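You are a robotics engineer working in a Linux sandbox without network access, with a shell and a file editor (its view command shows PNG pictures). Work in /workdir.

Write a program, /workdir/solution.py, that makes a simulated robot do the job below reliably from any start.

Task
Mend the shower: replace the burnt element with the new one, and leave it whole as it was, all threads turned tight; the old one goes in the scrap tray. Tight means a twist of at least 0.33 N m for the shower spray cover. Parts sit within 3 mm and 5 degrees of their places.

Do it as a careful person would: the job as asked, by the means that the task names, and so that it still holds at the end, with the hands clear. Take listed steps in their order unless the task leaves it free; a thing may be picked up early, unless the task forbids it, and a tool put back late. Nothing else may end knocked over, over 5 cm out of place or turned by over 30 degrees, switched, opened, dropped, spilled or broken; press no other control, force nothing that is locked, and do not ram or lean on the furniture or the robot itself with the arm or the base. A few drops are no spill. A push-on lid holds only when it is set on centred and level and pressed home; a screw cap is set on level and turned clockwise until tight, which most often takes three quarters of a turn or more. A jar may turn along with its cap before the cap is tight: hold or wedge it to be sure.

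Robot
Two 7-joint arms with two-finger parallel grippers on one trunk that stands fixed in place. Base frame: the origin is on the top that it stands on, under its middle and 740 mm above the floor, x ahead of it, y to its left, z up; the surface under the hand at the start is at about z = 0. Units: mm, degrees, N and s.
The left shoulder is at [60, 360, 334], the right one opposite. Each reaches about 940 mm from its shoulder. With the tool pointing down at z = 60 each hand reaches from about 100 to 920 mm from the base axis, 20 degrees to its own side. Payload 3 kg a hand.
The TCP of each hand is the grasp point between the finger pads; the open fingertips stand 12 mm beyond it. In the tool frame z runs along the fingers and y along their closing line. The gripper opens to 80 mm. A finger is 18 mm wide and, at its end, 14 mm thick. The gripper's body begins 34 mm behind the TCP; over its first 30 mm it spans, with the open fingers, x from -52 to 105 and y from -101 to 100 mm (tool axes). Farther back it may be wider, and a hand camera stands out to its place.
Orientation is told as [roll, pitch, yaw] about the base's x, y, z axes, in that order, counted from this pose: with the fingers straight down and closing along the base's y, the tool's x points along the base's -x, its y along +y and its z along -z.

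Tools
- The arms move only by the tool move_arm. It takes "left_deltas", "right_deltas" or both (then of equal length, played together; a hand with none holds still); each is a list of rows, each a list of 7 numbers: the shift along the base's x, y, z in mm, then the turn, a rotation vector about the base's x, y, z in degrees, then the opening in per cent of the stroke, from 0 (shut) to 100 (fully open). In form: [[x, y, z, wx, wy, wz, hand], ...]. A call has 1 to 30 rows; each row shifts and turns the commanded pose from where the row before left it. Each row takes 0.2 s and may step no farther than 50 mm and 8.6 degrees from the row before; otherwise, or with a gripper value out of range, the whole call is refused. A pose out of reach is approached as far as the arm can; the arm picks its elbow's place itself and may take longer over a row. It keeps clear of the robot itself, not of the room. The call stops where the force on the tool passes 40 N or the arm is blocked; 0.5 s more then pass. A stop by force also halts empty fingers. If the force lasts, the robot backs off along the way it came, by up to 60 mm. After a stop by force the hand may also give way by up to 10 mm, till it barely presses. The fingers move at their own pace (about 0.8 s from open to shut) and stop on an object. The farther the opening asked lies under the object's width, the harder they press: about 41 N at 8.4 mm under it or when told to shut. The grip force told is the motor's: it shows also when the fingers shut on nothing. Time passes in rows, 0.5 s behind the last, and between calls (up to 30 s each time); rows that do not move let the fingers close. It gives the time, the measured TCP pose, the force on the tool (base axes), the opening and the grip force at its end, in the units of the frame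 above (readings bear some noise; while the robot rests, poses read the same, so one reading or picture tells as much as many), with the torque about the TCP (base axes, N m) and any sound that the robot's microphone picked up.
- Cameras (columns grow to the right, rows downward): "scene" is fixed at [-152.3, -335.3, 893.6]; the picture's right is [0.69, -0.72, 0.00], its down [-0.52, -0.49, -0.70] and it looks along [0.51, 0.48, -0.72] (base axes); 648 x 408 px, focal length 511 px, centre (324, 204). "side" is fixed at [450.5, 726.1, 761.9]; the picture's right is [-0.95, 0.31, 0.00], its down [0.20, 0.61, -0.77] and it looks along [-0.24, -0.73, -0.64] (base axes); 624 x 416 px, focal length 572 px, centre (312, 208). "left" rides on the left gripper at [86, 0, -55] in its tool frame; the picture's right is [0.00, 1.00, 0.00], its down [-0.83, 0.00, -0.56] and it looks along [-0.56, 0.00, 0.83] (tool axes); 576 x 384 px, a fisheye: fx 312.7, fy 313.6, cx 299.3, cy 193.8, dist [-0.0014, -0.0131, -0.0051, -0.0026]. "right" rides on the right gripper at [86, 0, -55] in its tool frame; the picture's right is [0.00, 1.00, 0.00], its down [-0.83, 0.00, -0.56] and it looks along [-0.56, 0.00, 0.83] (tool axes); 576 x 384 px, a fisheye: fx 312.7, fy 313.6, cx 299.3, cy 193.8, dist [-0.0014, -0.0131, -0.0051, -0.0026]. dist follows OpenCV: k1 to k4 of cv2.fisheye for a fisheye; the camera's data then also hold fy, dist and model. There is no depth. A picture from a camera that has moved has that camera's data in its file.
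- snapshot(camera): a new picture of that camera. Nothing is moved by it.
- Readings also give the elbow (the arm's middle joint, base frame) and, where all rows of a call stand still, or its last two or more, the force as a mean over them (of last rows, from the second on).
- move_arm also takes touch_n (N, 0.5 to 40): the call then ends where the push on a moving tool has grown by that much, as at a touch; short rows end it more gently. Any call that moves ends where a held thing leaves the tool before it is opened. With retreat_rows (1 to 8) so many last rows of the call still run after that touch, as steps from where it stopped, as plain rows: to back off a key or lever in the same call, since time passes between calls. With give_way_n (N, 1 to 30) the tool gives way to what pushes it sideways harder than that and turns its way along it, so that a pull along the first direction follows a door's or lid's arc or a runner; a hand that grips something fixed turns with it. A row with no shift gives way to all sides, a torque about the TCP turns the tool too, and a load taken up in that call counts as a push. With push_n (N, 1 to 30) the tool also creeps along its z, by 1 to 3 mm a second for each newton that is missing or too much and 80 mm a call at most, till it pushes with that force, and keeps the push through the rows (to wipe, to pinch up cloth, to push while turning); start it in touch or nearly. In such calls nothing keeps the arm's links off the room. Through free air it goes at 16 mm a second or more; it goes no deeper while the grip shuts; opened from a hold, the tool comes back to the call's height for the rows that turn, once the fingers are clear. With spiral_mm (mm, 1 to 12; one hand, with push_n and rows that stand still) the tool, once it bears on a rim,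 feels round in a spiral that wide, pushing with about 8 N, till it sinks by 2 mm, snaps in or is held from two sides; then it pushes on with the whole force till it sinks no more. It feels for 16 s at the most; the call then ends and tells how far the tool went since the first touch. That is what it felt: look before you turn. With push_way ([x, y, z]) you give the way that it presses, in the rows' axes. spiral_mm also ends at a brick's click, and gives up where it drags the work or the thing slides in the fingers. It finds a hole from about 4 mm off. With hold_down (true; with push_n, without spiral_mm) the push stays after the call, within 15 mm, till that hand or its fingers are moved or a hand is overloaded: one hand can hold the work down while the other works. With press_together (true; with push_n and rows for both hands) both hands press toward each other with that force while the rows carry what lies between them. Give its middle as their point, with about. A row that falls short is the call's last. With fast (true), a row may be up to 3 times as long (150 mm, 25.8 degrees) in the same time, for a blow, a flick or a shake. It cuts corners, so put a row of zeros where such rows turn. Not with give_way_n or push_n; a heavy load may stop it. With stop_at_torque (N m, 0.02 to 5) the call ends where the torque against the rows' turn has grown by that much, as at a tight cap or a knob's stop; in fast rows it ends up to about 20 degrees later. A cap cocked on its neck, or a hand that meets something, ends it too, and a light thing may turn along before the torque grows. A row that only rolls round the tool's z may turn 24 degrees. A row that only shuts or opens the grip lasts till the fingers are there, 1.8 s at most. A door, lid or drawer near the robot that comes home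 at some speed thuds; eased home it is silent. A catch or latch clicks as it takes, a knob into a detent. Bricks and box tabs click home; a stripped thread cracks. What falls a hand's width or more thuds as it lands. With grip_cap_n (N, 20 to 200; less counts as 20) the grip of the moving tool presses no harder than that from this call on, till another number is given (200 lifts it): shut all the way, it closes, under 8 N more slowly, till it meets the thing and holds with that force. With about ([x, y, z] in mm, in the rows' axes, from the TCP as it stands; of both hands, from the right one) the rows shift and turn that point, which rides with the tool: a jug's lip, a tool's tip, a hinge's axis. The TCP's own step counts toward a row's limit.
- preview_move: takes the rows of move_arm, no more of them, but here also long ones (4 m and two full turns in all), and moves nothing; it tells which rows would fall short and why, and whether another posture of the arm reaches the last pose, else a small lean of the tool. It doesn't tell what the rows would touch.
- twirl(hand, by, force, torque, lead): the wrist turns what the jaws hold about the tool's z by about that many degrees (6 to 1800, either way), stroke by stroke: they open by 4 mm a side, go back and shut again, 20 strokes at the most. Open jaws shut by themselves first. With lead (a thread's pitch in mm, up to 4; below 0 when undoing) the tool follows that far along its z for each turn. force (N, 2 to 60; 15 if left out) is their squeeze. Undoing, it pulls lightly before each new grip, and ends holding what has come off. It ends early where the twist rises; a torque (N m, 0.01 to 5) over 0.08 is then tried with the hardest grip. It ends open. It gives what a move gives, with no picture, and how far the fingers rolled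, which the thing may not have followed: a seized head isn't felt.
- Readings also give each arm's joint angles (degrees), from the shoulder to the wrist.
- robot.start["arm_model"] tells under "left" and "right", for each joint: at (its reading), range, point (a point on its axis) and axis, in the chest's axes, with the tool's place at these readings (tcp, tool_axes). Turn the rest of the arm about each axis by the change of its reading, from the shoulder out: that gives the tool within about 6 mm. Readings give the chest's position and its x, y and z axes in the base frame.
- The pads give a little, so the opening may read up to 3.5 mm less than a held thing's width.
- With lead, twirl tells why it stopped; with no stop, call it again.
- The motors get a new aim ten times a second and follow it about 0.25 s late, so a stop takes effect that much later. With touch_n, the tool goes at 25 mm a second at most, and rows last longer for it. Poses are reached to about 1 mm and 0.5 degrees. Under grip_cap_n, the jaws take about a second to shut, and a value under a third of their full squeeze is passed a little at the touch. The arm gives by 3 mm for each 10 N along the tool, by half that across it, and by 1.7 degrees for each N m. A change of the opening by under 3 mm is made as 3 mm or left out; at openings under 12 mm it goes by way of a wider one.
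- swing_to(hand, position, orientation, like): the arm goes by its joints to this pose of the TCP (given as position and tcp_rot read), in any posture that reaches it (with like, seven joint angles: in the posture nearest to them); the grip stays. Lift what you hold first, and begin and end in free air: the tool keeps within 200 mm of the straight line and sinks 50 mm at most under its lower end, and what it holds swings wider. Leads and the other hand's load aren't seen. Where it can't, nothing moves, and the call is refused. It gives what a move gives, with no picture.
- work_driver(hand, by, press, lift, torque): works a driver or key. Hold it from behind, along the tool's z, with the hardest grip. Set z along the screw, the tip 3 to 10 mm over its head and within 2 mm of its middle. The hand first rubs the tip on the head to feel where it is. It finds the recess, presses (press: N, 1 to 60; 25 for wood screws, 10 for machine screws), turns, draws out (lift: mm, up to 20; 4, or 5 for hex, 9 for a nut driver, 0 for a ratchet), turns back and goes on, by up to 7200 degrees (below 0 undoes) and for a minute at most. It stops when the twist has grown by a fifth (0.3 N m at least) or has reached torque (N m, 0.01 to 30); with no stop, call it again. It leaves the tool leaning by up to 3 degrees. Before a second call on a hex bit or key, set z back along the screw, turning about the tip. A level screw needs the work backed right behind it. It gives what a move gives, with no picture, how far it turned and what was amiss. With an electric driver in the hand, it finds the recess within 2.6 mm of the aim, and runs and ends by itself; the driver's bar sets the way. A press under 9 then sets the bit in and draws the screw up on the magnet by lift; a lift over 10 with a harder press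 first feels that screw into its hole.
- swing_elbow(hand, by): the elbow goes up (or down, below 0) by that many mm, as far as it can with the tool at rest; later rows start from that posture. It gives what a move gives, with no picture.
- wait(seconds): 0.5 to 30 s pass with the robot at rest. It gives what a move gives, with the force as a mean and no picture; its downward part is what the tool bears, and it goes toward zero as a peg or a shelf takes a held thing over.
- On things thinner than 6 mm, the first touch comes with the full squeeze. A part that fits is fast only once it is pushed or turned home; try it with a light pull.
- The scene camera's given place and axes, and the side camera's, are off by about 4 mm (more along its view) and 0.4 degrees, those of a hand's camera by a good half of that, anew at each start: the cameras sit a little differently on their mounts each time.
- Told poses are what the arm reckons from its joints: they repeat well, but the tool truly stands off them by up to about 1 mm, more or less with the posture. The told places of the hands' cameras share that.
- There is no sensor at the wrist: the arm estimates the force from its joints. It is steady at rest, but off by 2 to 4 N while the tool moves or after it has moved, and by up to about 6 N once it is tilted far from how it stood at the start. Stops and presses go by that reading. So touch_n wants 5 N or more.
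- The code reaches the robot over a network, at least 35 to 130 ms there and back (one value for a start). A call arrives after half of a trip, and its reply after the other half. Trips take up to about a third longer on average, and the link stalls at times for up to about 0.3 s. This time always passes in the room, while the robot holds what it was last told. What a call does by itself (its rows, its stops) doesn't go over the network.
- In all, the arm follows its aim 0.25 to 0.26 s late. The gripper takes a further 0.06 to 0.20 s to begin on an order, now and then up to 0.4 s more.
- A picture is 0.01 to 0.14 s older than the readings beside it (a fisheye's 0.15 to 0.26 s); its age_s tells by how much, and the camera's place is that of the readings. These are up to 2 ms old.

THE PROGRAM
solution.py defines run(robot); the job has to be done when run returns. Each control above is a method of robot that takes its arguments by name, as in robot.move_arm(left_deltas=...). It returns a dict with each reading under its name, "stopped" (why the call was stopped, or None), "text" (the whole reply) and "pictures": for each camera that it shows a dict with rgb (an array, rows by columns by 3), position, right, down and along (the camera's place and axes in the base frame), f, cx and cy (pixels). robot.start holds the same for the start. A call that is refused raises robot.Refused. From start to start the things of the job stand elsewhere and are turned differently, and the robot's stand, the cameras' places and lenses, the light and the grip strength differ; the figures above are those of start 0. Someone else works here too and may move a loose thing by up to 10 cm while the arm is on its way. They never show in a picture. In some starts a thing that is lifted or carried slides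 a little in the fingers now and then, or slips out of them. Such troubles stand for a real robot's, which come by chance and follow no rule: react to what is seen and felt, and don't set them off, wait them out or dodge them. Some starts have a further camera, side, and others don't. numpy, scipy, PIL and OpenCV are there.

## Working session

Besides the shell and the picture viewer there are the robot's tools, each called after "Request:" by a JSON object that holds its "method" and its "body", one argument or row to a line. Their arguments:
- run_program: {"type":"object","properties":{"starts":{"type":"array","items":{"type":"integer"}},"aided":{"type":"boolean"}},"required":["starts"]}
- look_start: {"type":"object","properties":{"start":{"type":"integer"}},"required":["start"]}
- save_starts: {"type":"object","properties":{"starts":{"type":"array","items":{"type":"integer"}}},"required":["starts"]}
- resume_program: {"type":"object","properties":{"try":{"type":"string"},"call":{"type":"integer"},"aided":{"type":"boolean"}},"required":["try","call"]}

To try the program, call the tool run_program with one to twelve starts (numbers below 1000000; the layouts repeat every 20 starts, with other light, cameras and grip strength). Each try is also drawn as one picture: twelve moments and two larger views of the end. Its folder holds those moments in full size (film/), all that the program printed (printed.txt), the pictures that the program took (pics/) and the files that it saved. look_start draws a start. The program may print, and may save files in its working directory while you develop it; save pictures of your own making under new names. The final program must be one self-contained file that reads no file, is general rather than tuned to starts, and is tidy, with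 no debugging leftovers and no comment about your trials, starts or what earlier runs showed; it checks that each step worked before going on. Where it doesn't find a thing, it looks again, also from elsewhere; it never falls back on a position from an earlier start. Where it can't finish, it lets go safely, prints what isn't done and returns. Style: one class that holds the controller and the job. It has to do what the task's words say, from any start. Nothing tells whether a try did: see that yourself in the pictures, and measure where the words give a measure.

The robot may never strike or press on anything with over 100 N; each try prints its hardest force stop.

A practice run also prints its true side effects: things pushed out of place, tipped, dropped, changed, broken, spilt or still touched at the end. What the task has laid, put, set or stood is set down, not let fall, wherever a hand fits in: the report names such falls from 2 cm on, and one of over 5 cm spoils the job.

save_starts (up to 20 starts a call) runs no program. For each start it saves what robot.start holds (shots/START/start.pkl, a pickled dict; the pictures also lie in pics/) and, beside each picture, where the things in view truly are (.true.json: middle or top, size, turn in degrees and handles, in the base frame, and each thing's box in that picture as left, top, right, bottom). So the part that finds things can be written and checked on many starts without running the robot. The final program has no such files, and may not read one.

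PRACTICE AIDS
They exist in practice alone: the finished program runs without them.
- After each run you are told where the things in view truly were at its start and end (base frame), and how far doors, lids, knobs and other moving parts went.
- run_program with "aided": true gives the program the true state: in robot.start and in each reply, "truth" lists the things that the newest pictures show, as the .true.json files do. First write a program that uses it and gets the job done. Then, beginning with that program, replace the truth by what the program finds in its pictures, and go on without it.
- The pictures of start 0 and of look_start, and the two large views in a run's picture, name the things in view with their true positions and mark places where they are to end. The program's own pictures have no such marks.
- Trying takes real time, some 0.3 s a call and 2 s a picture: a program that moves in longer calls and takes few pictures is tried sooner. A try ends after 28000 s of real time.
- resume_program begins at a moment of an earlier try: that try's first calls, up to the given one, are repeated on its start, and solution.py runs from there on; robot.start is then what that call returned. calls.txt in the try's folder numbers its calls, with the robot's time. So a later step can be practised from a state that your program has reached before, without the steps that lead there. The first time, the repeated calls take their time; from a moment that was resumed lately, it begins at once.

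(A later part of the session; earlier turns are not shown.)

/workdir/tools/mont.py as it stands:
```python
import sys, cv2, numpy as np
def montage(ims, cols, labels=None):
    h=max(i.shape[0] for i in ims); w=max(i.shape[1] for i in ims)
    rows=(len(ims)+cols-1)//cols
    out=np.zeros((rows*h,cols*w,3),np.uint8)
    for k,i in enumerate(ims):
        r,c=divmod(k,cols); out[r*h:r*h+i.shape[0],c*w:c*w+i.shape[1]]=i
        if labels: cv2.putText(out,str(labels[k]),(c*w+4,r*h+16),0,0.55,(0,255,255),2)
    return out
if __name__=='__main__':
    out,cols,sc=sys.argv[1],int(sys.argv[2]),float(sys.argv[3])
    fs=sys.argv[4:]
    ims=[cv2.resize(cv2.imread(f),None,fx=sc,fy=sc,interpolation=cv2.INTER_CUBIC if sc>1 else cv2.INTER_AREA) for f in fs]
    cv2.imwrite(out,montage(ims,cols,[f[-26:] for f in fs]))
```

```bash
cd /workdir; cat src/d_control.py
```

```text
class ShowerRepair:
    """The controller of both arms, what is known of the table, and the job."""

    def __init__(self, robot):
        self.robot = robot
        self.reading = robot.start
        chest = np.array(robot.start["chest position"], float)
        self.shoulder = {hand: chest + robot.start["arm_model"][hand]["point"][1] for hand in SIDE}
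        self.aim = {hand: self.pose(hand) for hand in SIDE}
        self.opening = dict.fromkeys(SIDE, 80)
        self.load = dict.fromkeys(SIDE)
        self.tint = {}
        self.mount = {hand: np.zeros(6) for hand in SIDE}
        self.solids = {hand: column(self.shoulder[hand] - [15, 0, 0], 100, 400) for hand in SIDE}
        self.solids["trunk"] = column(chest, 50, 900)
        self.overview = []
        self.fitter = self.helper = self.axis = None
        self.places, self.yaws = {}, {}

    # Readings

    def pose(self, hand):
        rotation = Rotation.from_euler("xyz", self.reading[f"{hand}_tcp_rot"], degrees=True)
        return np.array(self.reading[f"{hand}_position"], float), rotation.as_matrix() @ DOWN

    def force(self, hand):
        return np.array(self.reading.get(f"{hand}_mean force", self.reading[f"{hand}_wrist_force"]), float)

    def width(self, hand):
        return self.reading[f"{hand}_gripper_width"]

    def heard(self, sound):
        return sound in str(self.reading.get("heard", ""))

    def look(self, hand):
        self.move(hand, rest=1)
        picture = self.robot.snapshot(camera=hand)["pictures"][hand]
        if hand not in self.tint:
            self.tint[hand] = [np.median(tint[60:300, 40:-40]) for tint in tints(picture["rgb"])[1:]]
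        view = dict(origin=np.array(picture["position"], float), dist=picture["dist"], hand=hand,
                    axes=np.array([picture[way] for way in ("right", "down", "along")], float),
                    focal=np.array([picture["f"], picture["fy"]]), centre=np.array([picture["cx"], picture["cy"]]) - 0.5,
                    **materials(picture["rgb"], self.tint[hand]))
        view = corrected(view, self.mount[hand])
        view["seen"] = past_the_hand(view, *self.pose(hand), self.width(hand))
        return view

    def unhidden(self, view, but=None):
        """The view less what the tall or pale things of the scene may fill."""
        return without(view, [solid for name, solid in self.solids.items() if name not in (but, "plate", "rest", "tray", "element")])

    # What an arm can reach, and what it would touch

    def wrist(self, hand, position, axes):
        """The wrist's distance and bearing from the shoulder, and the last joint's angle with the elbow up."""
        flange = position - 207 * axes[:, 2] - self.shoulder[hand]
        outward = heading(bearing(flange))
        reach = np.linalg.norm(flange - 88 * unit(outward - (outward @ axes[:, 2]) * axes[:, 2]))
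        roll = SIDE[hand] * (yaw_and_lean(axes)[0] - bearing(flange))
        return reach, bearing(flange), ROLL_MIDDLE + wrap(roll - ROLL_MIDDLE)

    def easy_yaw(self, hand, position):
        """The yaw that leaves the last joint in the middle of its range."""
        return bearing(at(position, 0) - self.shoulder[hand]) + SIDE[hand] * ROLL_MIDDLE

    def strain(self, hand, position, axes):
        """Under 1 where the arm takes a pose with its elbow up; the less, the easier."""
        reach, _, roll = self.wrist(hand, position, axes)
        return max((300 - reach) / 65, (reach - 600) / 90, (abs(roll - ROLL_MIDDLE) - 90) / (ROLL_SPAN - 105), 0)

    def gaps(self, points, poses, but=()):
        """For each pose, the least distance of these tool points from the things of the scene."""
        positions, axes = (np.array(part) for part in zip(*poses))
        placed = positions[:, None] + points @ axes.transpose(0, 2, 1)
        gaps = [distance_to(solid, placed).min(1) for name, solid in self.solids.items() if name not in but]
        return np.min([np.full(len(poses), 1000.0), *gaps], 0)

    def clearance(self, hand, poses, width=None, but=()):
        """For each pose, the room round the hand and its load, and the room under its body."""
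        fingers, body = hand_points(self.width(hand) if width is None else width)
        points = np.concatenate([fingers, body] + ([] if self.load[hand] is None else [self.load[hand]]))
        floor = [position[2] + (body @ axes[2]).min() for position, axes in poses]
        return np.minimum(self.gaps(points, poses, but), floor)

    def waypoints(self, hand, start, goal, step=45):
        """Poses from start to goal on an arc round the shoulder, turning the way that the last joint allows."""
        (yaw, lean), (goal_yaw, goal_lean) = yaw_and_lean(start[1]), yaw_and_lean(goal[1])
        spin = wrap(goal_yaw - yaw)
        if abs(spin) > 5:
            (_, way, roll), (_, goal_way, goal_roll) = self.wrist(hand, *start), self.wrist(hand, *goal)
            roll += 360 * round((self.reading[f"{hand}_joint angles"][6] - roll) / 360)
            spin += 360 * round((SIDE[hand] * (goal_roll - roll) + wrap(goal_way - way) - spin) / 360)
        first, last = (np.array([apart(p, self.shoulder[hand]), bearing(p - self.shoulder[hand]), p[2]]) for p in (start[0], goal[0]))
        length = np.linalg.norm((last - first) * [1, np.radians(max(first[0], last[0])), 1])
        count = max(1, int(np.ceil(max(length / step, (abs(spin) + np.linalg.norm(goal_lean - lean)) / 8))))
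        poses = []
        for share in np.linspace(0, 1, count + 1):
            radius, angle, height = first + share * (last - first)
            poses.append((at(self.shoulder[hand] + radius * heading(angle), height),
                          attitude(yaw + share * spin, lean + share * (goal_lean - lean))))
        return poses

    def rows(self, hand, poses):
        return [[*(p1 - p0).tolist(), *Rotation.from_matrix(r1 @ r0.T).as_rotvec(degrees=True).tolist(), self.opening[hand] / 0.8]
                for (p0, r0), (p1, r1) in zip(poses, poses[1:])]

    def route(self, hand, goal):
        """Straight up, across no higher than is needed, and straight down."""
        start = self.pose(hand)
        for height in max(start[0][2], goal[0][2]) + np.arange(0, 330, 15):
            across = (at(start[0], height), start[1]), (at(goal[0], height), goal[1])
            if self.clearance(hand, self.waypoints(hand, *across, 25), but=(*SIDE, "trunk")).min() > 14:
                break
        return [start, *across, goal]

    def in_reach(self, hand, goal, *further):
        stops = self.route(hand, goal) + list(further)
        across = self.waypoints(hand, *stops[1:3])
        across = [across[i] for i in np.linspace(0, len(across) - 1, min(len(across), 20)).round().astype(int)]
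        rows = self.rows(hand, [stops[0], *across, *stops[3:]])
        try:
            return "every row is in reach" in self.robot.preview_move(**{f"{hand}_deltas": rows})["text"]
        except self.robot.Refused:
            return False

    # Moving

    def move(self, hand, position=None, axes=None, opening=None, step=45, rest=0, **options):
        """Take the aim to a pose; tells whether the move ran to its end."""
        start = self.aim[hand]
        self.aim[hand] = (start[0] if position is None else position, start[1] if axes is None else axes)
        self.opening[hand] = self.opening[hand] if opening is None else opening
        rows = self.rows(hand, self.waypoints(hand, start, self.aim[hand], step) + [self.aim[hand]] * rest)
        for first in range(0, len(rows), 30):
            self.reading = self.robot.move_arm(**{f"{hand}_deltas": rows[first:first + 30]}, **options)
            if self.reading["stopped"] or "out of reach" in self.reading["text"]:
                self.aim[hand] = self.pose(hand)
                return False
        return True

    def shift(self, hand, by, **options):
        return self.move(hand, self.aim[hand][0] + by, **options)

    def settle(self, hand):
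        """In free air, take out what the arm stands off its aim."""
        goal = self.aim[hand]
        for _ in range(3):
            if np.linalg.norm(self.pose(hand)[0] - goal[0]) < 0.35:
                break
            self.aim[hand] = self.pose(hand)
            self.move(hand, *goal, rest=1)
        self.aim[hand] = goal

    def travel(self, hand, goal):
        start, *stops = self.route(hand, goal)
        self.aim[hand] = start
        for stop in stops:
            far = np.linalg.norm(stop[0] - self.aim[hand][0]) > 0.5 or not np.allclose(stop[1], self.aim[hand][1], atol=0.005)
            if far and not self.move(hand, *stop):
                self.check_load(hand)
                raise RuntimeError(f"the {hand} hand was stopped on its way")
        self.check_load(hand)

    def go_to_first(self, hand, goals):
        """Travel to the first of these poses that is in reach; gives its index."""
        for index, goal in enumerate(goals[:25]):
            if self.in_reach(hand, goal):
                self.travel(hand, goal)
                return index
        raise RuntimeError(f"the {hand} hand can't get where it is needed")

    def stand_by(self, hand):
        """Wait high up on the hand's own side."""
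        place = self.shoulder[hand] + [340, SIDE[hand] * 200, 60]
        self.travel(hand, (place, attitude(SIDE[hand] * -10)))

    def look_at(self, hand, target, distance, slant=0, yaw=None, but=()):
        """A view of target from about that far, that many degrees off the vertical."""
        yaw = yaw_and_lean(self.pose(hand)[1])[0] if yaw is None else yaw
        poses, costs = [], []
        for farther, turned, below in itertools.product((1, 1.15, 1.35, 1.6, 2), range(-180, 180, 20), (20, 8, -4)):
            eye = target + farther * distance * slanted(yaw + turned + 180, 90 - slant)
            pitch = CAMERA_SLANT - slant - below
            axes = attitude(yaw + turned, pitch * heading(yaw + turned + 90))
            strain = self.strain(hand, eye - axes @ CAMERA, axes)
            if strain < 1:
                poses.append((eye - axes @ CAMERA, axes))
                costs.append(2 * farther + abs(turned) / 90 + abs(pitch) / 40 + strain)
        clear = self.clearance(hand, poses, but=but) > 18 if poses else []
        self.go_to_first(hand, [poses[i] for i in np.argsort(costs) if clear[i]])
        return self.look(hand)

    # Gripping and pressing

    def grip(self, hand, width, strength=200):
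        """Shut the jaws; tells whether they hold something of this width."""
        self.move(hand, opening=0, rest=2, grip_cap_n=strength)
        return abs(self.width(hand) - width) < 3.5

    def let_go(self, hand, opening):
        self.load[hand] = None
        self.move(hand, opening=opening, rest=1)

    def check_load(self, hand):
        if self.load[hand] is not None and self.width(hand) < 12:
            self.load[hand] = None
            raise RuntimeError(f"the {hand} hand lost its load")

    def approach(self, hand, position):
        """Go on slowly, ready to stop at a touch; tells whether the way was free."""
        return any(self.move(hand, position, step=4, touch_n=9) for _ in range(2))

    def press(self, hand, lowest, limit):
        """Go down in small steps, yielding sideways, to a push of limit or a snap; gives the push and whether it snapped."""
        self.move(hand, rest=2)
        idle, push = self.force(hand), np.zeros(3)
        while push[2] < limit and self.pose(hand)[0][2] > lowest and self.aim[hand][0][2] > lowest - 15:
            sideways = 0.15 * push[:2] * (push[2] > 3)
            ended = self.shift(hand, at(sideways, -1.5), rest=2)
            push = self.force(hand) - idle
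            if self.heard("snap"):
                return push[2], True
            if not ended:
                self.check_load(hand)
                return limit, False
        return push[2], False

    def relax(self, hand):
        """Take the push off by aiming at where the hand is."""
        self.move(hand, self.pose(hand)[0], rest=1)

    def touch_down(self, hand, height):
        """Lower the tool to a light touch that is expected at this height; gives the height, or None if there was none."""
        place = self.aim[hand][0]
        if place[2] > height + 4:
            self.approach(hand, at(place, height + 4))
        self.check_load(hand)
        push, _ = self.press(hand, height - 10, 5)
        touched = self.pose(hand)[0][2]
        self.relax(hand)
        return touched if push >= 5 else None
```

```bash
cd /workdir; cat src/e_job.py
```

```text
    # Getting to know the table

    def survey(self):
        """Look down with both hands till the shower is found; note what stands round it."""
        for x, y, z in ((220, 175, 440), (330, 260, 500), (200, 300, 480)):
            for hand in sorted(SIDE, key=lambda h: SIDE[h] * self.pose(h)[0][1]):
                axes = attitude(0, (0, 28, 0))
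                self.opening[hand] = 0
                self.travel(hand, (np.array([x, SIDE[hand] * y, z]) - axes @ CAMERA, axes))
            self.overview += [self.look(hand) for hand in SIDE]
            self.axis = find_shower(self.overview)
            if self.axis is not None:
                break
        else:
            raise RuntimeError("the shower was not found")
        self.fitter = max(SIDE, key=lambda hand: apart(self.axis, self.shoulder[hand]) - 100 * SIDE[hand] * 0.6)
        self.helper, = set(SIDE) - {self.fitter}
        self.note_shower(PARTS["cover"]["top"])
        self.note_surroundings()

    def note_shower(self, top):
        covered = top > PARTS["strainer"]["top"]
        self.solids.update(body=column(self.axis, 51, top - 17 if covered else RIM_TOP), stack=column(self.axis, 30, top))

    def note_surroundings(self):
        leaflet = find_leaflet(self.overview)
        if leaflet:
            self.solids["leaflet"] = leaflet
        self.solids.update(find_cradle(self.overview, self.axis))
        views = [self.unhidden(view) for view in self.overview]
        self.note_tray(views)
        rest = find_board(views, "wood", (25, 50), 14, [self.solids["plate"]])
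        if rest:
            self.solids["rest"] = block(*rest, (25, 50), 20)

    def note_tray(self, views):
        tray = find_board(views, "red", (50, 60), 28)
        if tray:
            self.solids["tray"] = block(*tray, (50, 60), 30, rounding=10, wall=4)
        return tray is not None

    def calibrate(self, hand):
        """See the cover's holes from several sides: gives the camera's true mount and the shower's axis."""
        top = at(self.axis, PARTS["cover"]["top"])
        middle = self.easy_yaw(hand, top)
        views = [view for view in self.overview if view["hand"] == hand]
        sightings = [(view, spray_holes(view, top)) for view in views]
        close = 0
        for turned in (-110, 0, 110, 55, -55):
            view = self.look_at(hand, top, 135, slant=30, yaw=middle + SIDE[hand] * turned)
            sightings.append((view, spray_holes(view, top)))
            close += sightings[-1][1] is not None
            if close >= 3:
                error, axis, worst = fit_mount([pair for pair in sightings if pair[1] is not None], top[2])
                if worst < 6:
                    break
        else:
            raise RuntimeError("the cover's holes could not be measured")
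        self.mount[hand], self.axis = error, axis
        self.overview = [corrected(view, error) if view["hand"] == hand else view for view in self.overview]
        self.note_shower(top[2])

    def prepare(self):
        self.survey()
        self.stand_by(self.fitter)
        self.calibrate(self.helper)
        self.note_surroundings()
        self.locate_element(self.helper, loose_things([self.unhidden(view) for view in self.overview], "pale", 13, 14))
        self.stand_by(self.helper)
        self.calibrate(self.fitter)
        self.note_surroundings()

    def searching(self, hand, near, name, radius, height, but):
        """Places where a lost thing may be, from ever wider views."""
        centre = at(self.axis, 0)
        stations = [(at(near, 0), 300)] if near is not None else []
        stations += [(centre + offset, 400) for offset in ([-40, -170, 0], [-40, 170, 0], [130, -300, 0], [130, 300, 0])]
        for target, distance in stations:
            try:
                view = self.look_at(hand, target, distance)
            except RuntimeError:
                continue
            yield from loose_things([self.unhidden(view, but)], name, radius, height)

    def locate_element(self, hand, guesses=()):
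        """The middle of the new element's body and the way its pins point."""
        near = self.places.get("element")
        guesses = list(guesses) if near is None else [near]
        self.solids.pop("element", None)
        for guess in itertools.chain(guesses, self.searching(hand, near, "pale", 13, 14, None)):
            try:
                views = [self.unhidden(self.look_at(hand, at(guess, ELEMENT_RADIUS), 200))]
                found = find_lying(views, "pale", guess, reach=100)
                if found:
                    views.append(self.unhidden(self.look_at(hand, found[0], 170, slant=25)))
                    found = find_lying(views, "pale", found[0])
            except RuntimeError:
                continue
            if found:
                self.places["element"] = found[0]
                self.solids["element"] = column(found[0], 27, 2 * found[0][2])
                return found
        raise RuntimeError("the new element was not found")

    def locate_part(self, name):
        """Where a part stands on the table."""
        hand, part, near = self.fitter, PARTS[name], self.places[name]
        height, radius = part["rings"][-1][0] * 0.7, part["rings"][-2][1]
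        for guess in itertools.chain([near], self.searching(hand, near, part["look"], radius, height, name)):
            try:
                view = self.look_at(hand, at(guess, part["height"]), 150, slant=20, yaw=self.yaws[name])
            except RuntimeError:
                continue
            place = find_standing(self.unhidden(view, name), part, guess)
            if place is not None:
                self.note_part(name, place)
                return place
        raise RuntimeError(f"the {name} was not found")

    def note_part(self, name, place):
        self.places[name] = place
        self.solids[name] = column(place, max(28, PARTS[name]["rings"][0][1]), PARTS[name]["height"])

    def free_places(self, hand):
        """Bare places on the table within the hand's easy reach, with the room round each."""
        grid = plan_grid(*WORK_AREA, 10)
        bare = ring_mean(in_any(self.overview, "table", raised(grid, 0)), 10, 0, 80)[::2, ::2] > 0.93
        places = raised(grid[::2, ::2][bare], 1)
        radius = np.linalg.norm(places[:, :2] - self.shoulder[hand][:2], axis=1)
        places = places[(radius > 340) & (radius < 640) & (places[:, 0] > 150)]
        return places, np.min([distance_to(solid, places) for solid in self.solids.values()], 0)

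    # The round parts

    def grip_height(self, name, on_table=False):
        return PARTS[name]["height" if on_table else "top"] - PARTS[name]["depth"]

    def take_up(self, name):
        """Note that the fitter holds this part from above."""
        part = PARTS[name]
        radius = max(28, part["rings"][0][1]) if "rings" in part else ELEMENT_RADIUS
        self.load[self.fitter] = circle((part["height"] - part["depth"]) * UP, UP, radius, 12)
        self.solids.pop(name, None)

    def over_shower(self, height, yaw=None, offset=(0, 0, 0)):
        """Bring the fitter's tool, or a point beside it, exactly onto the shower's axis."""
        hand = self.fitter
        middle = self.easy_yaw(hand, self.axis)
        axes = attitude(middle if yaw is None else middle + np.clip(wrap(yaw - middle), -145, 145))
        self.travel(hand, (at(self.axis - (axes @ offset)[:2], height), axes))
        self.settle(hand)

    def grip_on_shower(self, name, yaw=None, higher=0):
        hand, height = self.fitter, self.grip_height(name) + higher
        self.opening[hand] = min(80, PARTS[name]["width"] + 26)
        self.over_shower(height + 30, yaw)
        if not self.approach(hand, at(self.axis, height)):
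            raise RuntimeError(f"something is in the way of the {name}")
        self.settle(hand)
        if not self.grip(hand, PARTS[name]["width"]):
            self.let_go(hand, 80)
            raise RuntimeError(f"the {name} was not gripped")

    def twirl(self, **options):
        hand = self.fitter
        self.reading = self.robot.twirl(hand=hand, **options)
        self.aim[hand] = self.pose(hand)
        self.opening[hand] = 0 if self.reading[f"{hand}_grasp_force"] > 5 else self.width(hand)

    def unscrew_cover(self):
        hand = self.fitter
        self.grip_on_shower("cover")
        for _ in range(3):
            self.twirl(by=-1500, force=40, lead=-2)
            if self.opening[hand] == 0:
                break
        else:
            raise RuntimeError("the cover does not come off")
        self.grip(hand, PARTS["cover"]["width"])

    def lift_off(self, name, below):
        """Draw the gripped part straight up, clear of what stays in the shower."""
        hand = self.fitter
        self.take_up(name)
        self.note_shower(below)
        self.shift(hand, 12 * UP, step=3)
        self.move(hand, at(self.aim[hand][0], below + self.grip_height(name, on_table=True) + 16), step=12)
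        self.check_load(hand)

    def park(self, name):
        """Stand the held part on a free place of the table."""
        hand, height = self.fitter, self.grip_height(name, on_table=True)
        places, room = self.free_places(hand)
        others = [apart_from for apart_from in (self.places.get("element"),) if apart_from is not None]
        costs = [apart(place, self.axis) + 4 * max(0, 135 - gap) + 4 * sum(max(0, 210 - apart(place, other)) for other in others)
                 for place, gap in zip(places, room)]
        goals = [(at(places[i], height + 25), attitude(self.easy_yaw(hand, places[i]))) for i in np.argsort(costs)[:40]]
        clear = self.clearance(hand, [(place - 25 * UP, axes) for place, axes in goals], 80) > 15
        taken_at = yaw_and_lean(self.aim[hand][1])[0]
        self.go_to_first(hand, [goal for goal, good in zip(goals, clear) if good])
        if self.touch_down(hand, height) is None:
            raise RuntimeError(f"the {name} did not meet the table")
        self.let_go(hand, 80)
        self.note_part(name, self.pose(hand)[0][:2])
        self.yaws[name] = yaw_and_lean(self.aim[hand][1])[0]
        self.yaws[name, "shower"] = taken_at
        self.shift(hand, 40 * UP)

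    def take_off(self, name, below):
        if name == "cover":
            self.unscrew_cover()
        else:
            self.grip_on_shower(name)
        self.lift_off(name, below)
        self.park(name)

    def pick_part(self, name):
        """Take a part from the table, centred by a first grip at right angles; gives how far the hand is turned."""
        hand, part, height = self.fitter, PARTS[name], self.grip_height(name, on_table=True)
        self.move(hand, opening=80)
        for _ in range(6):
            place = at(self.locate_part(name), height)
            options = []
            for turned, across in itertools.product(range(-180, 180, 15), (90, -90, 55, -55, 0)):
                yaw = self.yaws[name] + turned
                if max(self.strain(hand, place, attitude(yaw + a)) for a in (0, across)) < 1.5:
                    room = self.clearance(hand, [(place, attitude(yaw + a)) for a in (0, across)], 80, but=[name]).min()
                    options.append((abs(turned) / 30 + (90 - abs(across)) / 8 + 2 * max(0, 10 - room), yaw, across))
            if not options:
                raise RuntimeError(f"the {name} is out of reach")
            _, yaw, across = min(options)
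            self.travel(hand, (place + 30 * UP, attitude(yaw + across)))
            self.settle(hand)
            if self.approach(hand, place):
                seen = find_standing(self.look(hand), part, place)
                if seen is not None and apart(seen, place) < 6 and self.grip(hand, part["width"]):
                    self.let_go(hand, 80)
                    self.shift(hand, 25 * UP)
                    self.travel(hand, (place + 25 * UP, attitude(yaw)))
                    self.settle(hand)
                    if self.approach(hand, place):
                        self.settle(hand)
                        if self.grip(hand, part["width"]):
                            self.take_up(name)
                            return yaw - self.yaws[name]
            self.let_go(hand, 80)
            self.shift(hand, 40 * UP)
        raise RuntimeError(f"the {name} could not be picked up")

    def feel_top(self, name):
        """How far the part in the shower stands over its right height, felt with the shut fingertips."""
        hand, height = self.fitter, PARTS[name]["top"] + 12
        self.move(hand, at(self.aim[hand][0], height + 22))
        self.move(hand, at(self.axis, height + 22), opening=0, rest=3)
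        touched = self.touch_down(hand, height)
        self.shift(hand, 20 * UP)
        return -np.inf if touched is None else touched - height

    def lower_in(self, name, push):
        """Lower the held part to its seat and press it home; tells whether it seems to be there."""
        hand, height = self.fitter, self.grip_height(name)
        self.approach(hand, at(self.aim[hand][0], height + 12))
        self.check_load(hand)
        _, snapped = self.press(hand, height - 8, 6)
        low = self.pose(hand)[0][2] < height + 3.5
        if low and push and not snapped:
            _, snapped = self.press(hand, height - 8, push)
        self.relax(hand)
        return snapped or low

    def put_back(self, name, below, push=0):
        hand = self.fitter
        yaw = self.yaws[name, "shower"] + self.pick_part(name)
        self.over_shower(below + self.grip_height(name, on_table=True) + 8, yaw)
        for attempt in range(4):
            self.lower_in(name, push)
            self.let_go(hand, 80)
            self.note_shower(PARTS[name]["top"])
            excess = self.feel_top(name)
            if abs(excess) < 2:
                return
            if excess < 0:
                break
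            self.grip_on_shower(name, yaw + 90 * ((attempt + 1) % 2), higher=excess)
        raise RuntimeError(f"the {name} does not go into its place")

    def screw_on_cover(self):
        hand, part = self.fitter, PARTS["cover"]
        self.pick_part("cover")
        self.over_shower(PARTS["strainer"]["top"] + self.grip_height("cover", on_table=True) + 8)
        self.approach(hand, at(self.aim[hand][0], self.grip_height("cover") + 17))
        self.press(hand, self.grip_height("cover"), 6)
        self.relax(hand)
        self.load[hand] = None
        self.note_shower(part["top"])
        for _ in range(3):
            self.twirl(by=1500, force=25, lead=2, torque=TIGHT)
            if "torque asked for" in self.reading["text"]:
                break
        self.let_go(hand, 80)
        self.shift(hand, 40 * UP)
        top = at(self.axis, part["top"])
        seen = spray_holes(self.look_at(hand, top, 135, slant=30), top)
        if seen is None or np.abs(seen - top).max() > 1.5:
            raise RuntimeError("the cover is not screwed home")

    # The elements

    def lay_down(self, place, floor):
        """Lay the element that the fitter holds by its head onto a surface, leaning it over first."""
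        hand, length = self.fitter, self.grip_height("element", on_table=True)
        poses, costs = [], []
        for yaw, pitch in itertools.product(range(0, 360, 15), (40, 25, 10)):
            axes = attitude(yaw, -pitch * heading(yaw + 90))
            low = max(length * np.cos(np.radians(pitch)) + 6 * np.sin(np.radians(pitch)),
                      (length - PIN_LENGTH) * np.cos(np.radians(pitch)) + ELEMENT_RADIUS * np.sin(np.radians(pitch)))
            position = at(place - 25 * axes[:, 2], floor + low)
            poses.append((position, axes))
            costs.append(3 * self.strain(hand, position, axes) - pitch / 20)
        costs = costs + 0.3 * np.maximum(0, 20 - self.clearance(hand, poses, 45))
        poses = [poses[i] for i in np.argsort(costs)]
        return poses[self.go_to_first(hand, [(position + 45 * UP, axes) for position, axes in poses])][0][2]

    def scrap_old_element(self):
        hand = self.fitter
        self.grip_on_shower("element")
        self.lift_off("element", RIM_TOP)
        for _ in range(5):
            tray = self.solids["tray"]["centre"]
            height = self.lay_down(at(tray, 0), TRAY_FLOOR)
            self.look(hand)
            if self.touch_down(hand, height) is not None:
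                break
        self.let_go(hand, 45)
        self.shift(hand, -40 * self.aim[hand][1][:, 2])
        self.look_at(hand, at(tray, 0), 200)

    def socket_yaw(self):
        """The direction of the line through the empty socket's two holes."""
        hand, socket = self.fitter, at(self.axis, SOCKET_TOP)
        for turned in (0, 80, -80):
            view = self.look_at(hand, socket, 130, slant=20, yaw=self.easy_yaw(hand, socket) + turned)
            middle, yaw, strength = find_pair(view, -view["light"], socket, np.eye(3), 4)
            if strength > 0.08 and np.linalg.norm(middle) < 2.5:
                return yaw
        raise RuntimeError("the socket's holes were not found")

    def element_grips(self, hand, centre, axis, for_passing):
        """Grips of the lying element as (pose, opening, width), the roomiest first."""
        normal = unit(UP - axis[2] * axis)
        square = np.column_stack([axis, np.cross(-normal, axis), -normal])
        if for_passing:
            kinds = itertools.product([0], [10.5], (0, 10, -10, 20, -20), (0, 15))
        else:
            kinds = itertools.product((0, 180, 90, -90, 25, -25, 155, -155), (0, 9, -9), range(-36, 37, 12), range(-36, 37, 12))
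        groups = {}
        for spin, along, roll, pitch in kinds:
            endways = abs(spin) == 90
            if endways and along:
                continue
            axes = square @ turn((roll, 0, 0)) @ turn((0, -pitch, 0)) @ turn((0, 0, spin))
            position = centre + (PIN_LENGTH / 2 if endways else along) * axis - 4.5 * axes[:, 2]
            strain = self.strain(hand, position, axes)
            if strain < 1:
                cost = np.hypot(roll, pitch) / 8 + abs(along) / 9 + 3 * endways + 4 * (spin % 90 != 0) + 3 * strain
                for opening in (62,) if endways else (50,) if spin % 90 else (42, 33):
                    groups.setdefault((opening, 46 if endways else 22), []).append((position, axes, cost + (opening == 33)))
        grips = []
        for (opening, width), group in groups.items():
            fingers, body = hand_points(opening)
            poses = [(position + max(0, 2.5 - position[2] - (fingers @ axes[2]).min()) * UP, axes) for position, axes, _ in group]
            backed = [(position - 25 * axes[:, 2], axes) for position, axes in poses]
            tips = np.minimum(self.gaps(fingers, poses, ["element"]), self.gaps(fingers, backed, ["element"]))
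            room = np.minimum(self.gaps(body, poses, ["element"]), self.gaps(body, backed, ["element"]))
            for pose, (position, axes, cost), tip, gap in zip(poses, group, tips, room):
                gap, lifted = min(gap, pose[0][2] + (body @ axes[2]).min()), pose[0][2] - position[2]
                if lifted < 5 and tip > (3 if for_passing else -1.5) and gap > (9 if for_passing else 4):
                    grips.append((cost + lifted + 1.5 * max(0, 6 - tip) + 0.6 * max(0, 18 - gap), pose, opening, width))
        return [grip[1:] for grip in sorted(grips, key=lambda grip: grip[0])]

    def choose_grip(self, hand, centre, axis, for_passing):
        for pose, opening, width in self.element_grips(hand, centre, axis, for_passing)[:15]:
            if self.in_reach(hand, (pose[0] - 28 * pose[1][:, 2], pose[1]), pose):
                return pose, opening, width
        return None

    def grip_element(self, hand, centre, axis, grip):
        """Carry out a grip of the lying element; gives its middle and axis in the tool's frame, or None."""
        (position, axes), opening, width = grip
        self.opening[hand] = opening
        self.travel(hand, (position - 28 * axes[:, 2], axes))
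        self.settle(hand)
        seen = find_lying([self.unhidden(self.look(hand))], "pale", centre, reach=8)
        if self.approach(hand, position):
            self.settle(hand)
            self.look(hand)
            if self.grip(hand, width):
                held = axes.T @ (centre - position) * [1, 0, 1], axes.T @ axis
                self.solids.pop("element")
                self.load[hand] = cylinder(*held, ELEMENT_RADIUS, ELEMENT_BODY + 2 * PIN_LENGTH)[::4]
                self.shift(hand, -28 * axes[:, 2], step=8)
                self.check_load(hand)
                return held
        self.let_go(hand, opening)
        self.move(hand, position - 28 * axes[:, 2])
        return None

    def move_element(self, hand, centre, axis, grip):
        """Lay the element where the helper can take it the right way round."""
        (position, axes), opening, _ = grip
        if self.grip_element(hand, centre, axis, grip) is None:
            return
        places, room = self.free_places(self.helper)
        options = []
        for place, gap in zip(places, room):
            for turned in (-90, -45, 0, 45, 90) if gap > 60 else ():
                spin = turn((self.easy_yaw(self.helper, place) + turned + 180 - bearing(axis)) * UP)
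                pose = at(place, centre[2]) + spin @ (position - centre), spin @ axes
                strain = self.strain(hand, *pose) + self.strain(self.helper, at(place, 16), attitude(bearing(spin @ axis) + 180))
                options.append((apart(place, centre) + 4 * max(0, 130 - gap) + 300 * strain + abs(turned), place, pose))
        options = sorted(options, key=lambda option: option[0])[:40]
        clear = self.clearance(hand, [pose for *_, pose in options], opening) > 5
        options = [option for option, good in zip(options, clear) if good]
        _, place, pose = options[self.go_to_first(hand, [(p + 25 * UP, r) for *_, (p, r) in options])]
        self.touch_down(hand, pose[0][2])
        self.let_go(hand, opening)
        self.places["element"] = place
        self.shift(hand, -35 * pose[1][:, 2])

    def fetch_element(self):
        """The helper picks up the new element, pins toward its camera; gives how it lies in the tool's frame."""
        self.stand_by(self.fitter)
        for _ in range(7):
            centre, axis = self.locate_element(self.helper)
            grip = self.choose_grip(self.helper, centre, axis, True)
            if grip:
                held = self.grip_element(self.helper, centre, axis, grip)
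                if held:
                    return held
                continue
            grip = self.choose_grip(self.helper, centre, axis, False)
            if grip:
                self.move_element(self.helper, centre, axis, grip)
                continue
            self.stand_by(self.helper)
            centre, axis = self.locate_element(self.fitter)
            grip = self.choose_grip(self.fitter, centre, axis, False)
            if not grip:
                break
            self.move_element(self.fitter, centre, axis, grip)
            self.stand_by(self.fitter)
        raise RuntimeError("the new element could not be picked up")

    def pass_element(self, held):
        """The fitter takes the element by its head, crosswise to the helper's jaws."""
        helper, fitter, side = self.helper, self.fitter, SIDE[self.helper]
        taking = attitude(0, (side * 45, 0, 0))
        pins = taking[:, 2]
        tool_y, axis = np.array([0.0, 1, 0]), unit(held[1] * [1, 0, 1])
        giving = np.column_stack([pins, side * heading(0), np.cross(pins, side * heading(0))])
        giving = giving @ np.column_stack([axis, tool_y, np.cross(axis, tool_y)]).T
        options = []
        for x, y, z in itertools.product((420, 380, 340), (0, 70, -70), (220, 260, 300)):
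            centre = np.array([x, y, z], float)
            poses = (centre - giving @ held[0], giving), (centre - (ELEMENT_BODY / 2 - PARTS["element"]["depth"]) * pins, taking)
            rolled = [(poses[1][0], taking @ turn(roll * UP)) for roll in range(0, 360, 45)]
            if min(self.clearance(helper, poses[:1]).min(), self.clearance(fitter, rolled).min()) > 30:
                options.append((z + abs(y) + 2 * max(0, 140 - apart(centre, self.axis)), poses))
        options = [poses for _, poses in sorted(options, key=lambda option: option[0])]
        _, (position, _) = options[self.go_to_first(helper, [poses[0] for poses in options])]
        self.settle(helper)
        self.opening[fitter] = 44
        self.travel(fitter, (position - 90 * pins, taking))
        self.move(fitter, position - 30 * pins)
        self.settle(fitter)
        self.check_load(helper)
        self.look(helper)
        if not (self.approach(fitter, position) and self.grip(fitter, PARTS["element"]["width"])):
            raise RuntimeError("the element could not be passed over")
        self.take_up("element")
        self.let_go(helper, 80)
        self.shift(helper, -30 * giving[:, 2])
        self.shift(helper, 20 * pins)

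    def measure_pins(self):
        """Roll the element before the helper's camera: gives its pins' middle and direction in the fitter's frame."""
        fitter, (position, start) = self.fitter, self.aim[self.fitter]
        middle = (self.grip_height("element", on_table=True) - PIN_LENGTH / 2) * UP
        rows, seen, directions = [], [], []
        for roll in (0, 90, 180):
            self.move(fitter, position, start @ turn(SIDE[fitter] * roll * UP))
            view = self.look(self.helper)
            self.check_load(fitter)
            tool, axes = self.pose(fitter)
            place, direction, strength = find_pair(view, view["brass"], tool + axes @ middle, axes, 10)
            rows.append(np.hstack([np.eye(2), (axes.T @ start)[:2, :2]]))
            seen.append(place)
            directions.append(direction)
        fit, misses, *_ = np.linalg.lstsq(np.vstack(rows), np.concatenate(seen), rcond=None)
        return at(fit[:2], 0), directions[0] + np.mean(wrap(np.array(directions) - directions[0], 180))

    def plug_in_element(self, holes):
        hand = self.fitter
        self.pass_element(self.fetch_element())
        offset, direction = self.measure_pins()
        self.shift(self.helper, -60 * self.aim[self.helper][1][:, 2])
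        self.stand_by(self.helper)
        middle = self.easy_yaw(hand, self.axis)
        yaw = middle + wrap(holes + direction - middle, 180)
        self.over_shower(RIM_TOP + self.grip_height("element", on_table=True) + 8, yaw, offset)
        self.look(hand)
        if not self.lower_in("element", 34):
            raise RuntimeError("the element's pins did not find the socket")
        self.let_go(hand, 50)
        self.note_shower(PARTS["element"]["top"])
        if abs(self.feel_top("element")) > 2:
            raise RuntimeError("the new element is not home")

    # The job

    def withdraw(self):
        for hand in SIDE:
            self.stand_by(hand)

    def mend(self):
        top = {name: part["top"] for name, part in PARTS.items()}
        self.prepare()
        self.take_off("cover", top["strainer"])
        self.take_off("strainer", top["chamber"])
        self.take_off("chamber", top["element"])
        self.scrap_old_element()
        self.plug_in_element(self.socket_yaw())
        self.put_back("chamber", top["element"], push=36)
        self.put_back("strainer", top["chamber"])
        self.screw_on_cover()
        self.withdraw()


def run(robot):
    ShowerRepair(robot).mend()
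```

```bash
cd /workdir; cat tools/devlog.py; cat tools/replay.py; cat tools/show.py tools/lg.sh tools/br.sh; ls runs | tail -30
```

```text
# ---- development logging (never in the final file) ----
import inspect as _inspect, traceback as _tb, time as _time
_LOG = []
def _fmt(x, d=0):
    if isinstance(x, dict): return '<view>' if 'light' in x else '{' + ','.join(f'{k}:{_fmt(v)}' for k, v in x.items()) + '}'
    if isinstance(x, np.ndarray):
        if x.shape == (3, 3):
            y, l = yaw_and_lean(x); return f'R({y:.0f};{l[0]:.0f},{l[1]:.0f})'
        return '[' + ' '.join(f'{v:.1f}' if abs(v) > 2 else f'{v:.2f}' for v in x.ravel()) + ']' if x.size <= 8 else f'<{x.shape}>'
    if isinstance(x, (list, tuple)): return '(' + ', '.join(_fmt(v) for v in x) + ')' if len(x) <= 5 else f'<{len(x)}>'
    if isinstance(x, (float, np.floating)): return f'{x:.2f}'
    return str(x)
_depth = [0]
def _log(s): _LOG.append('  ' * _depth[0] + s)
def _wrap(name, f):
    def g(*a, **k):
        _log(f'{name}({", ".join([_fmt(v) for v in a if not isinstance(v, ShowerRepair)] + [n + "=" + _fmt(v) for n, v in k.items()])})')
        _depth[0] += 1; n = len(_LOG)
        try: r = f(*a, **k)
        except Exception as e:
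            _log(f'!! {type(e).__name__}: {e}'); raise
        finally: _depth[0] -= 1
        if r is not None:
            if len(_LOG) == n: _LOG[-1] += ' -> ' + _fmt(r)
            else: _log(f'{name} -> ' + _fmt(r))
        return r
    return g
_QUIET = set('pose force width heard unhidden wrist easy_yaw strain gaps clearance waypoints rows route move shift look check_load grip_height note_shower free_places searching element_grips relax let_go take_up travel settle'.split())
for _n, _f in list(vars(ShowerRepair).items()):
    if _inspect.isfunction(_f) and not _n.startswith('_') and _n not in _QUIET and not _inspect.isgeneratorfunction(_f): setattr(ShowerRepair, _n, _wrap(_n, _f))
for _n in [n for n in globals() if n.startswith('find_')] + ['spray_holes', 'fit_mount', 'loose_things']:
    globals()[_n] = _wrap(_n, globals()[_n])
_fo = fit_outline
def fit_outline(*a, **k):
    r = _fo(*a, **k); _log('outline ' + _fmt(r)); return r
class _Proxy:
    def __init__(s, robot): s.r = robot; s.start = robot.start; s.Refused = robot.Refused; s.n = 0; s.job = None; s.states = {}
    def __getattr__(s, name):
        def call(**k):
            s.n += 1
            r = getattr(s.r, name)(**k)
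            h = k.get('hand') or k.get('camera') or ('left' if 'left_deltas' in k else 'right')
            if name == 'preview_move':
                if 'every row' not in r['text']: _log(f'#{s.n} preview {r["text"][:200]!r}')
                return r
            rows = k.get(h + '_deltas', [])
            o = ' '.join(f'{a}={v}' for a, v in k.items() if not a.endswith('deltas') and a not in ('hand', 'camera'))
            ex = {a: v for a, v in r.items() if not a.startswith(('left_', 'right_', 'chest')) and 'joints allow' not in a and a not in ('t', 'text', 'pictures', 'truth', 'stops so far') and v}
            if name == 'snapshot':
                r0, r = r, dict(s.job.reading, pictures=r['pictures'], truth=r.get('truth')); _log(f'#{s.n} snap {h}')
            elif h in SIDE:
                _log(f'#{s.n} {name[:5]} {h[0]} n{len(rows)} {o} t{r["t"]:.0f} {r[h + "_position"]} {r[h + "_tcp_rot"]} F{r.get(h + "_mean force", r[h + "_wrist_force"])} w{r[h + "_gripper_width"]} g{r[h + "_grasp_force"]} J{[round(j) for j in r[h + "_joint angles"]]} {ex or ""}'.replace(', ', ','))
            if name == 'snapshot':
                s.states[s.n] = dict(hand=h, mount=s.job.mount[h].tolist(), tint=[float(t) for t in s.job.tint.get(h, [])], width=r[h + '_gripper_width'],
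                                     poses={a: (r[a + '_position'], r[a + '_tcp_rot']) for a in SIDE}, origin=[float(v) for v in r['pictures'][h]['position']],
                                     solids={a: {b: (c.tolist() if isinstance(c, np.ndarray) else c) for b, c in v.items()} for a, v in s.job.solids.items()},
                                     stack=[f.function for f in _inspect.stack()[1:14] if f.function not in ('g', 'call')], truth=r.get('truth'))
                if r.get('truth'):
                    _log('   T ' + '; '.join(f'{t["name"].replace("shower ", "")} {t["centre"]} y{t["yaw"]:.0f} t{t["tilt"]}'.replace('.0', '').replace(', ', ',') for t in r['truth'] if 'centre' in t and 'leaflet' not in t['name']))
            return r
        return call
def run(robot):
    import pickle
    p = _Proxy(robot); job = p.job = ShowerRepair(p)
    try: job.mend()
    except Exception:
        _LOG.append(_tb.format_exc()); print('FAILED', _tb.format_exc().splitlines()[-1], 'call', p.n)
    finally:
        open('log.txt', 'w').write('\n'.join(_LOG) + '\n'); pickle.dump(p.states, open('states.pkl', 'wb'))
"""exec this: load the program's own views of a dev run."""
import pickle, glob, os, json
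exec(open('/workdir/tools/offline.py').read())
from mont import montage
def rundir(run, start): return sorted(glob.glob(f'/workdir/runs/*{run}_start{start}'))[-1]
def snaps(d):
    st = pickle.load(open(d + '/states.pkl', 'rb'))
    fs = [f for f in sorted(glob.glob(d + '/pics/*.png'), key=lambda f: int(os.path.basename(f).split('_')[0])) if not os.path.basename(f).startswith('000_')]
    assert len(fs) == len(st), (len(fs), len(st))
    for (n, s), f in zip(sorted(st.items()), fs): s['file'] = f; s['n'] = n
    return st
def view_of(s):
    v = mkview(s['file'], s['tint'] or None, s['width'])
    tool = v['tool']; v = corrected(v, np.array(s['mount'])); v['seen'] = past_the_hand(v, *tool, s['width'])
    v['solids'] = {a: {b: np.array(c) if isinstance(c, list) else c for b, c in x.items()} for a, x in s['solids'].items()}
    v['truth'] = {t['name']: t for t in s['truth'] or []}; v['state'] = s
    return v
def unhid(v, but=None):
    return without(v, [s for n, s in v['solids'].items() if n not in (but, 'plate', 'rest', 'tray', 'element')])
def bgr(v): return np.ascontiguousarray(v['rgb'][..., ::-1]).astype(np.uint8)
# show.py run start cols scale n1 n2 ... [c]
exec(open('/workdir/tools/replay.py').read())
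run, start, cols, sc = sys.argv[1], sys.argv[2], int(sys.argv[3]), float(sys.argv[4])
st = snaps(rundir(run, start)); cl = 'c' in sys.argv[5:]
ims, labs = [], []
for n in [int(a) for a in sys.argv[5:] if a != 'c']:
    v = view_of(st[n])
    for im in [bgr(v)] + ([classes(unhid(v))] if cl else []):
        ims.append(cv2.resize(im, None, fx=sc, fy=sc, interpolation=cv2.INTER_AREA if sc < 1 else cv2.INTER_CUBIC)); labs.append(f'{n} {st[n]["stack"][1:3]}')
cv2.imwrite('/workdir/v/show.png', montage(ims, cols, labs))
#!/bin/bash
# lg.sh run start [from] [to]
f=$(ls -d /workdir/runs/*${1}_start$2)/log.txt
sed -n "${3:-1},${4:-\$}p" $f | cut -c1-${W:-230}
#!/bin/bash
# brief log
f=$(ls -d /workdir/runs/*${1}_start$2)/log.txt
grep -v "^ *#[0-9]* move_" $f | grep -v -e in_reach -e go_to_first -e "^ *T " -e "look_at ->" -e find_leaflet -e find_cradle -e note_ -e "approach" -e spray_holes| sed 's/{top:[^}]*}/P/; s/^\( *\)\1/\1/' | cut -c1-${W:-170}
014_start1
015_start1
016_start1
017_start1
018_start1
019_start7
020_start0
020_start1
020_start2
020_start3
020_start4
020_start5
020_start6
020_start7
020_start8
020_start9
021_start1
022_start1
023_start1
024_start1
025_start0
025_start1
025_start2
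025_start3
025_start4
025_start5
025_start6
025_start7
025_start8
025_start9
```

```bash
cd /workdir; cat tools/t_elem.py; cat tools/data.py; ls runs/025_start1 | head -30; cat runs/025_start1/calls.txt | head -400 | cut -c1-150 | awk 'NR%1==0' | head -20; wc -l runs/025_start1/calls.txt
```

```text
exec(open('/workdir/tools/replay.py').read())
import time
from multiprocessing import Pool
def job(d):
    st=snaps(d); out=[]
    ns=[n for n in st if st[n]['stack'][1:3] in (['look_at','locate_element'],) or st[n]['stack'][1]=='grip_element']
    prev=None
    for n in ns:
        v=view_of(st[n]); t=v['truth'].get('new element'); u=unhid(v)
        c=np.array(t['centre'],float) if t else None
        aimed=t is not None and np.linalg.norm(project(v,c)-[290,150])<150 and np.linalg.norm(c-v['origin'])<330
        if not aimed:
            way=rays(v,np.array([290.,90])); g=v['origin']+way*(11.5-v['origin'][2])/way[2]; DEBUG.clear()
            r=find_lying([u],'pale',g,100)
            if r and (t is None or apart(r[0],c)>15): out.append(f'{d[-10:]} {n} FALSE {r} {np.round(DEBUG,2)}')
            prev=None; continue
        for vs in [[u]]+([[prev[0],u]] if prev and apart(prev[1],c)<1 and st[n]['stack'][1]!='grip_element' else []):
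            DEBUG.clear(); t0=time.time(); r=find_lying(vs,'pale',at(c+[6,-5,0],11.5),100 if len(vs)==1 else 20); dt=time.time()-t0
            if r is None: out.append(f'{d[-10:]} {n} {len(vs)} MISS {np.round(DEBUG,2)}'); continue
            e=r[0]+3*r[1]-c
            out.append(f'{d[-10:]} {n} {len(vs)} {st[n]["stack"][1][:4]} along {e@r[1]:5.1f} side {e@np.cross(UP,r[1]):5.1f} z {e[2]:5.1f} yaw {bearing(r[1]):5.0f} err {wrap(bearing(r[1])-t["yaw"]-90,180):5.1f} slant {np.degrees(np.arcsin(r[1][2])):4.0f}/{t["tilt"]-90} {np.round(DEBUG[0],2)} {dt:.1f}s')
        prev=(u,c)
    return '\n'.join(out)
if __name__=='__main__':
    for r in Pool(2).imap(job,[d for a in sys.argv[1:] for d in sorted(glob.glob(f'runs/{a}*'))]): print(r)
import sys,glob,json,os; sys.path.insert(0,'/workdir/tools')
from cam import *; from mont import montage
def truth(s):
    T={}
    for f in glob.glob(f'/workdir/shots/{s%20}/pics/*.true.json'):
        for t in json.load(open(f))['things']: T[t['name']]=t
    return T
def pics(run): return [f for f in sorted(glob.glob(f'/workdir/runs/{run}/pics/*.png'),key=lambda f:int(os.path.basename(f).split('_')[0])) if '/000_' not in f]
calls.txt
film
film.png
log.txt
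pics
printed.txt
solution.py
states.pkl
1 2.0 s move_arm
2 3.1 s move_arm
3 4.5 s move_arm
4 6.5 s move_arm
5 7.5 s move_arm
6 7.6 s snapshot
7 8.8 s move_arm
8 8.9 s snapshot
9 11.2 s move_arm
10 15.0 s move_arm
11 15.3 s preview_move
12 21.6 s move_arm
13 22.8 s move_arm
14 23.9 s move_arm
15 24.0 s snapshot
16 24.3 s preview_move
17 27.4 s move_arm
18 28.4 s move_arm
19 28.5 s snapshot
20 28.9 s preview_move
429 runs/025_start1/calls.txt
```

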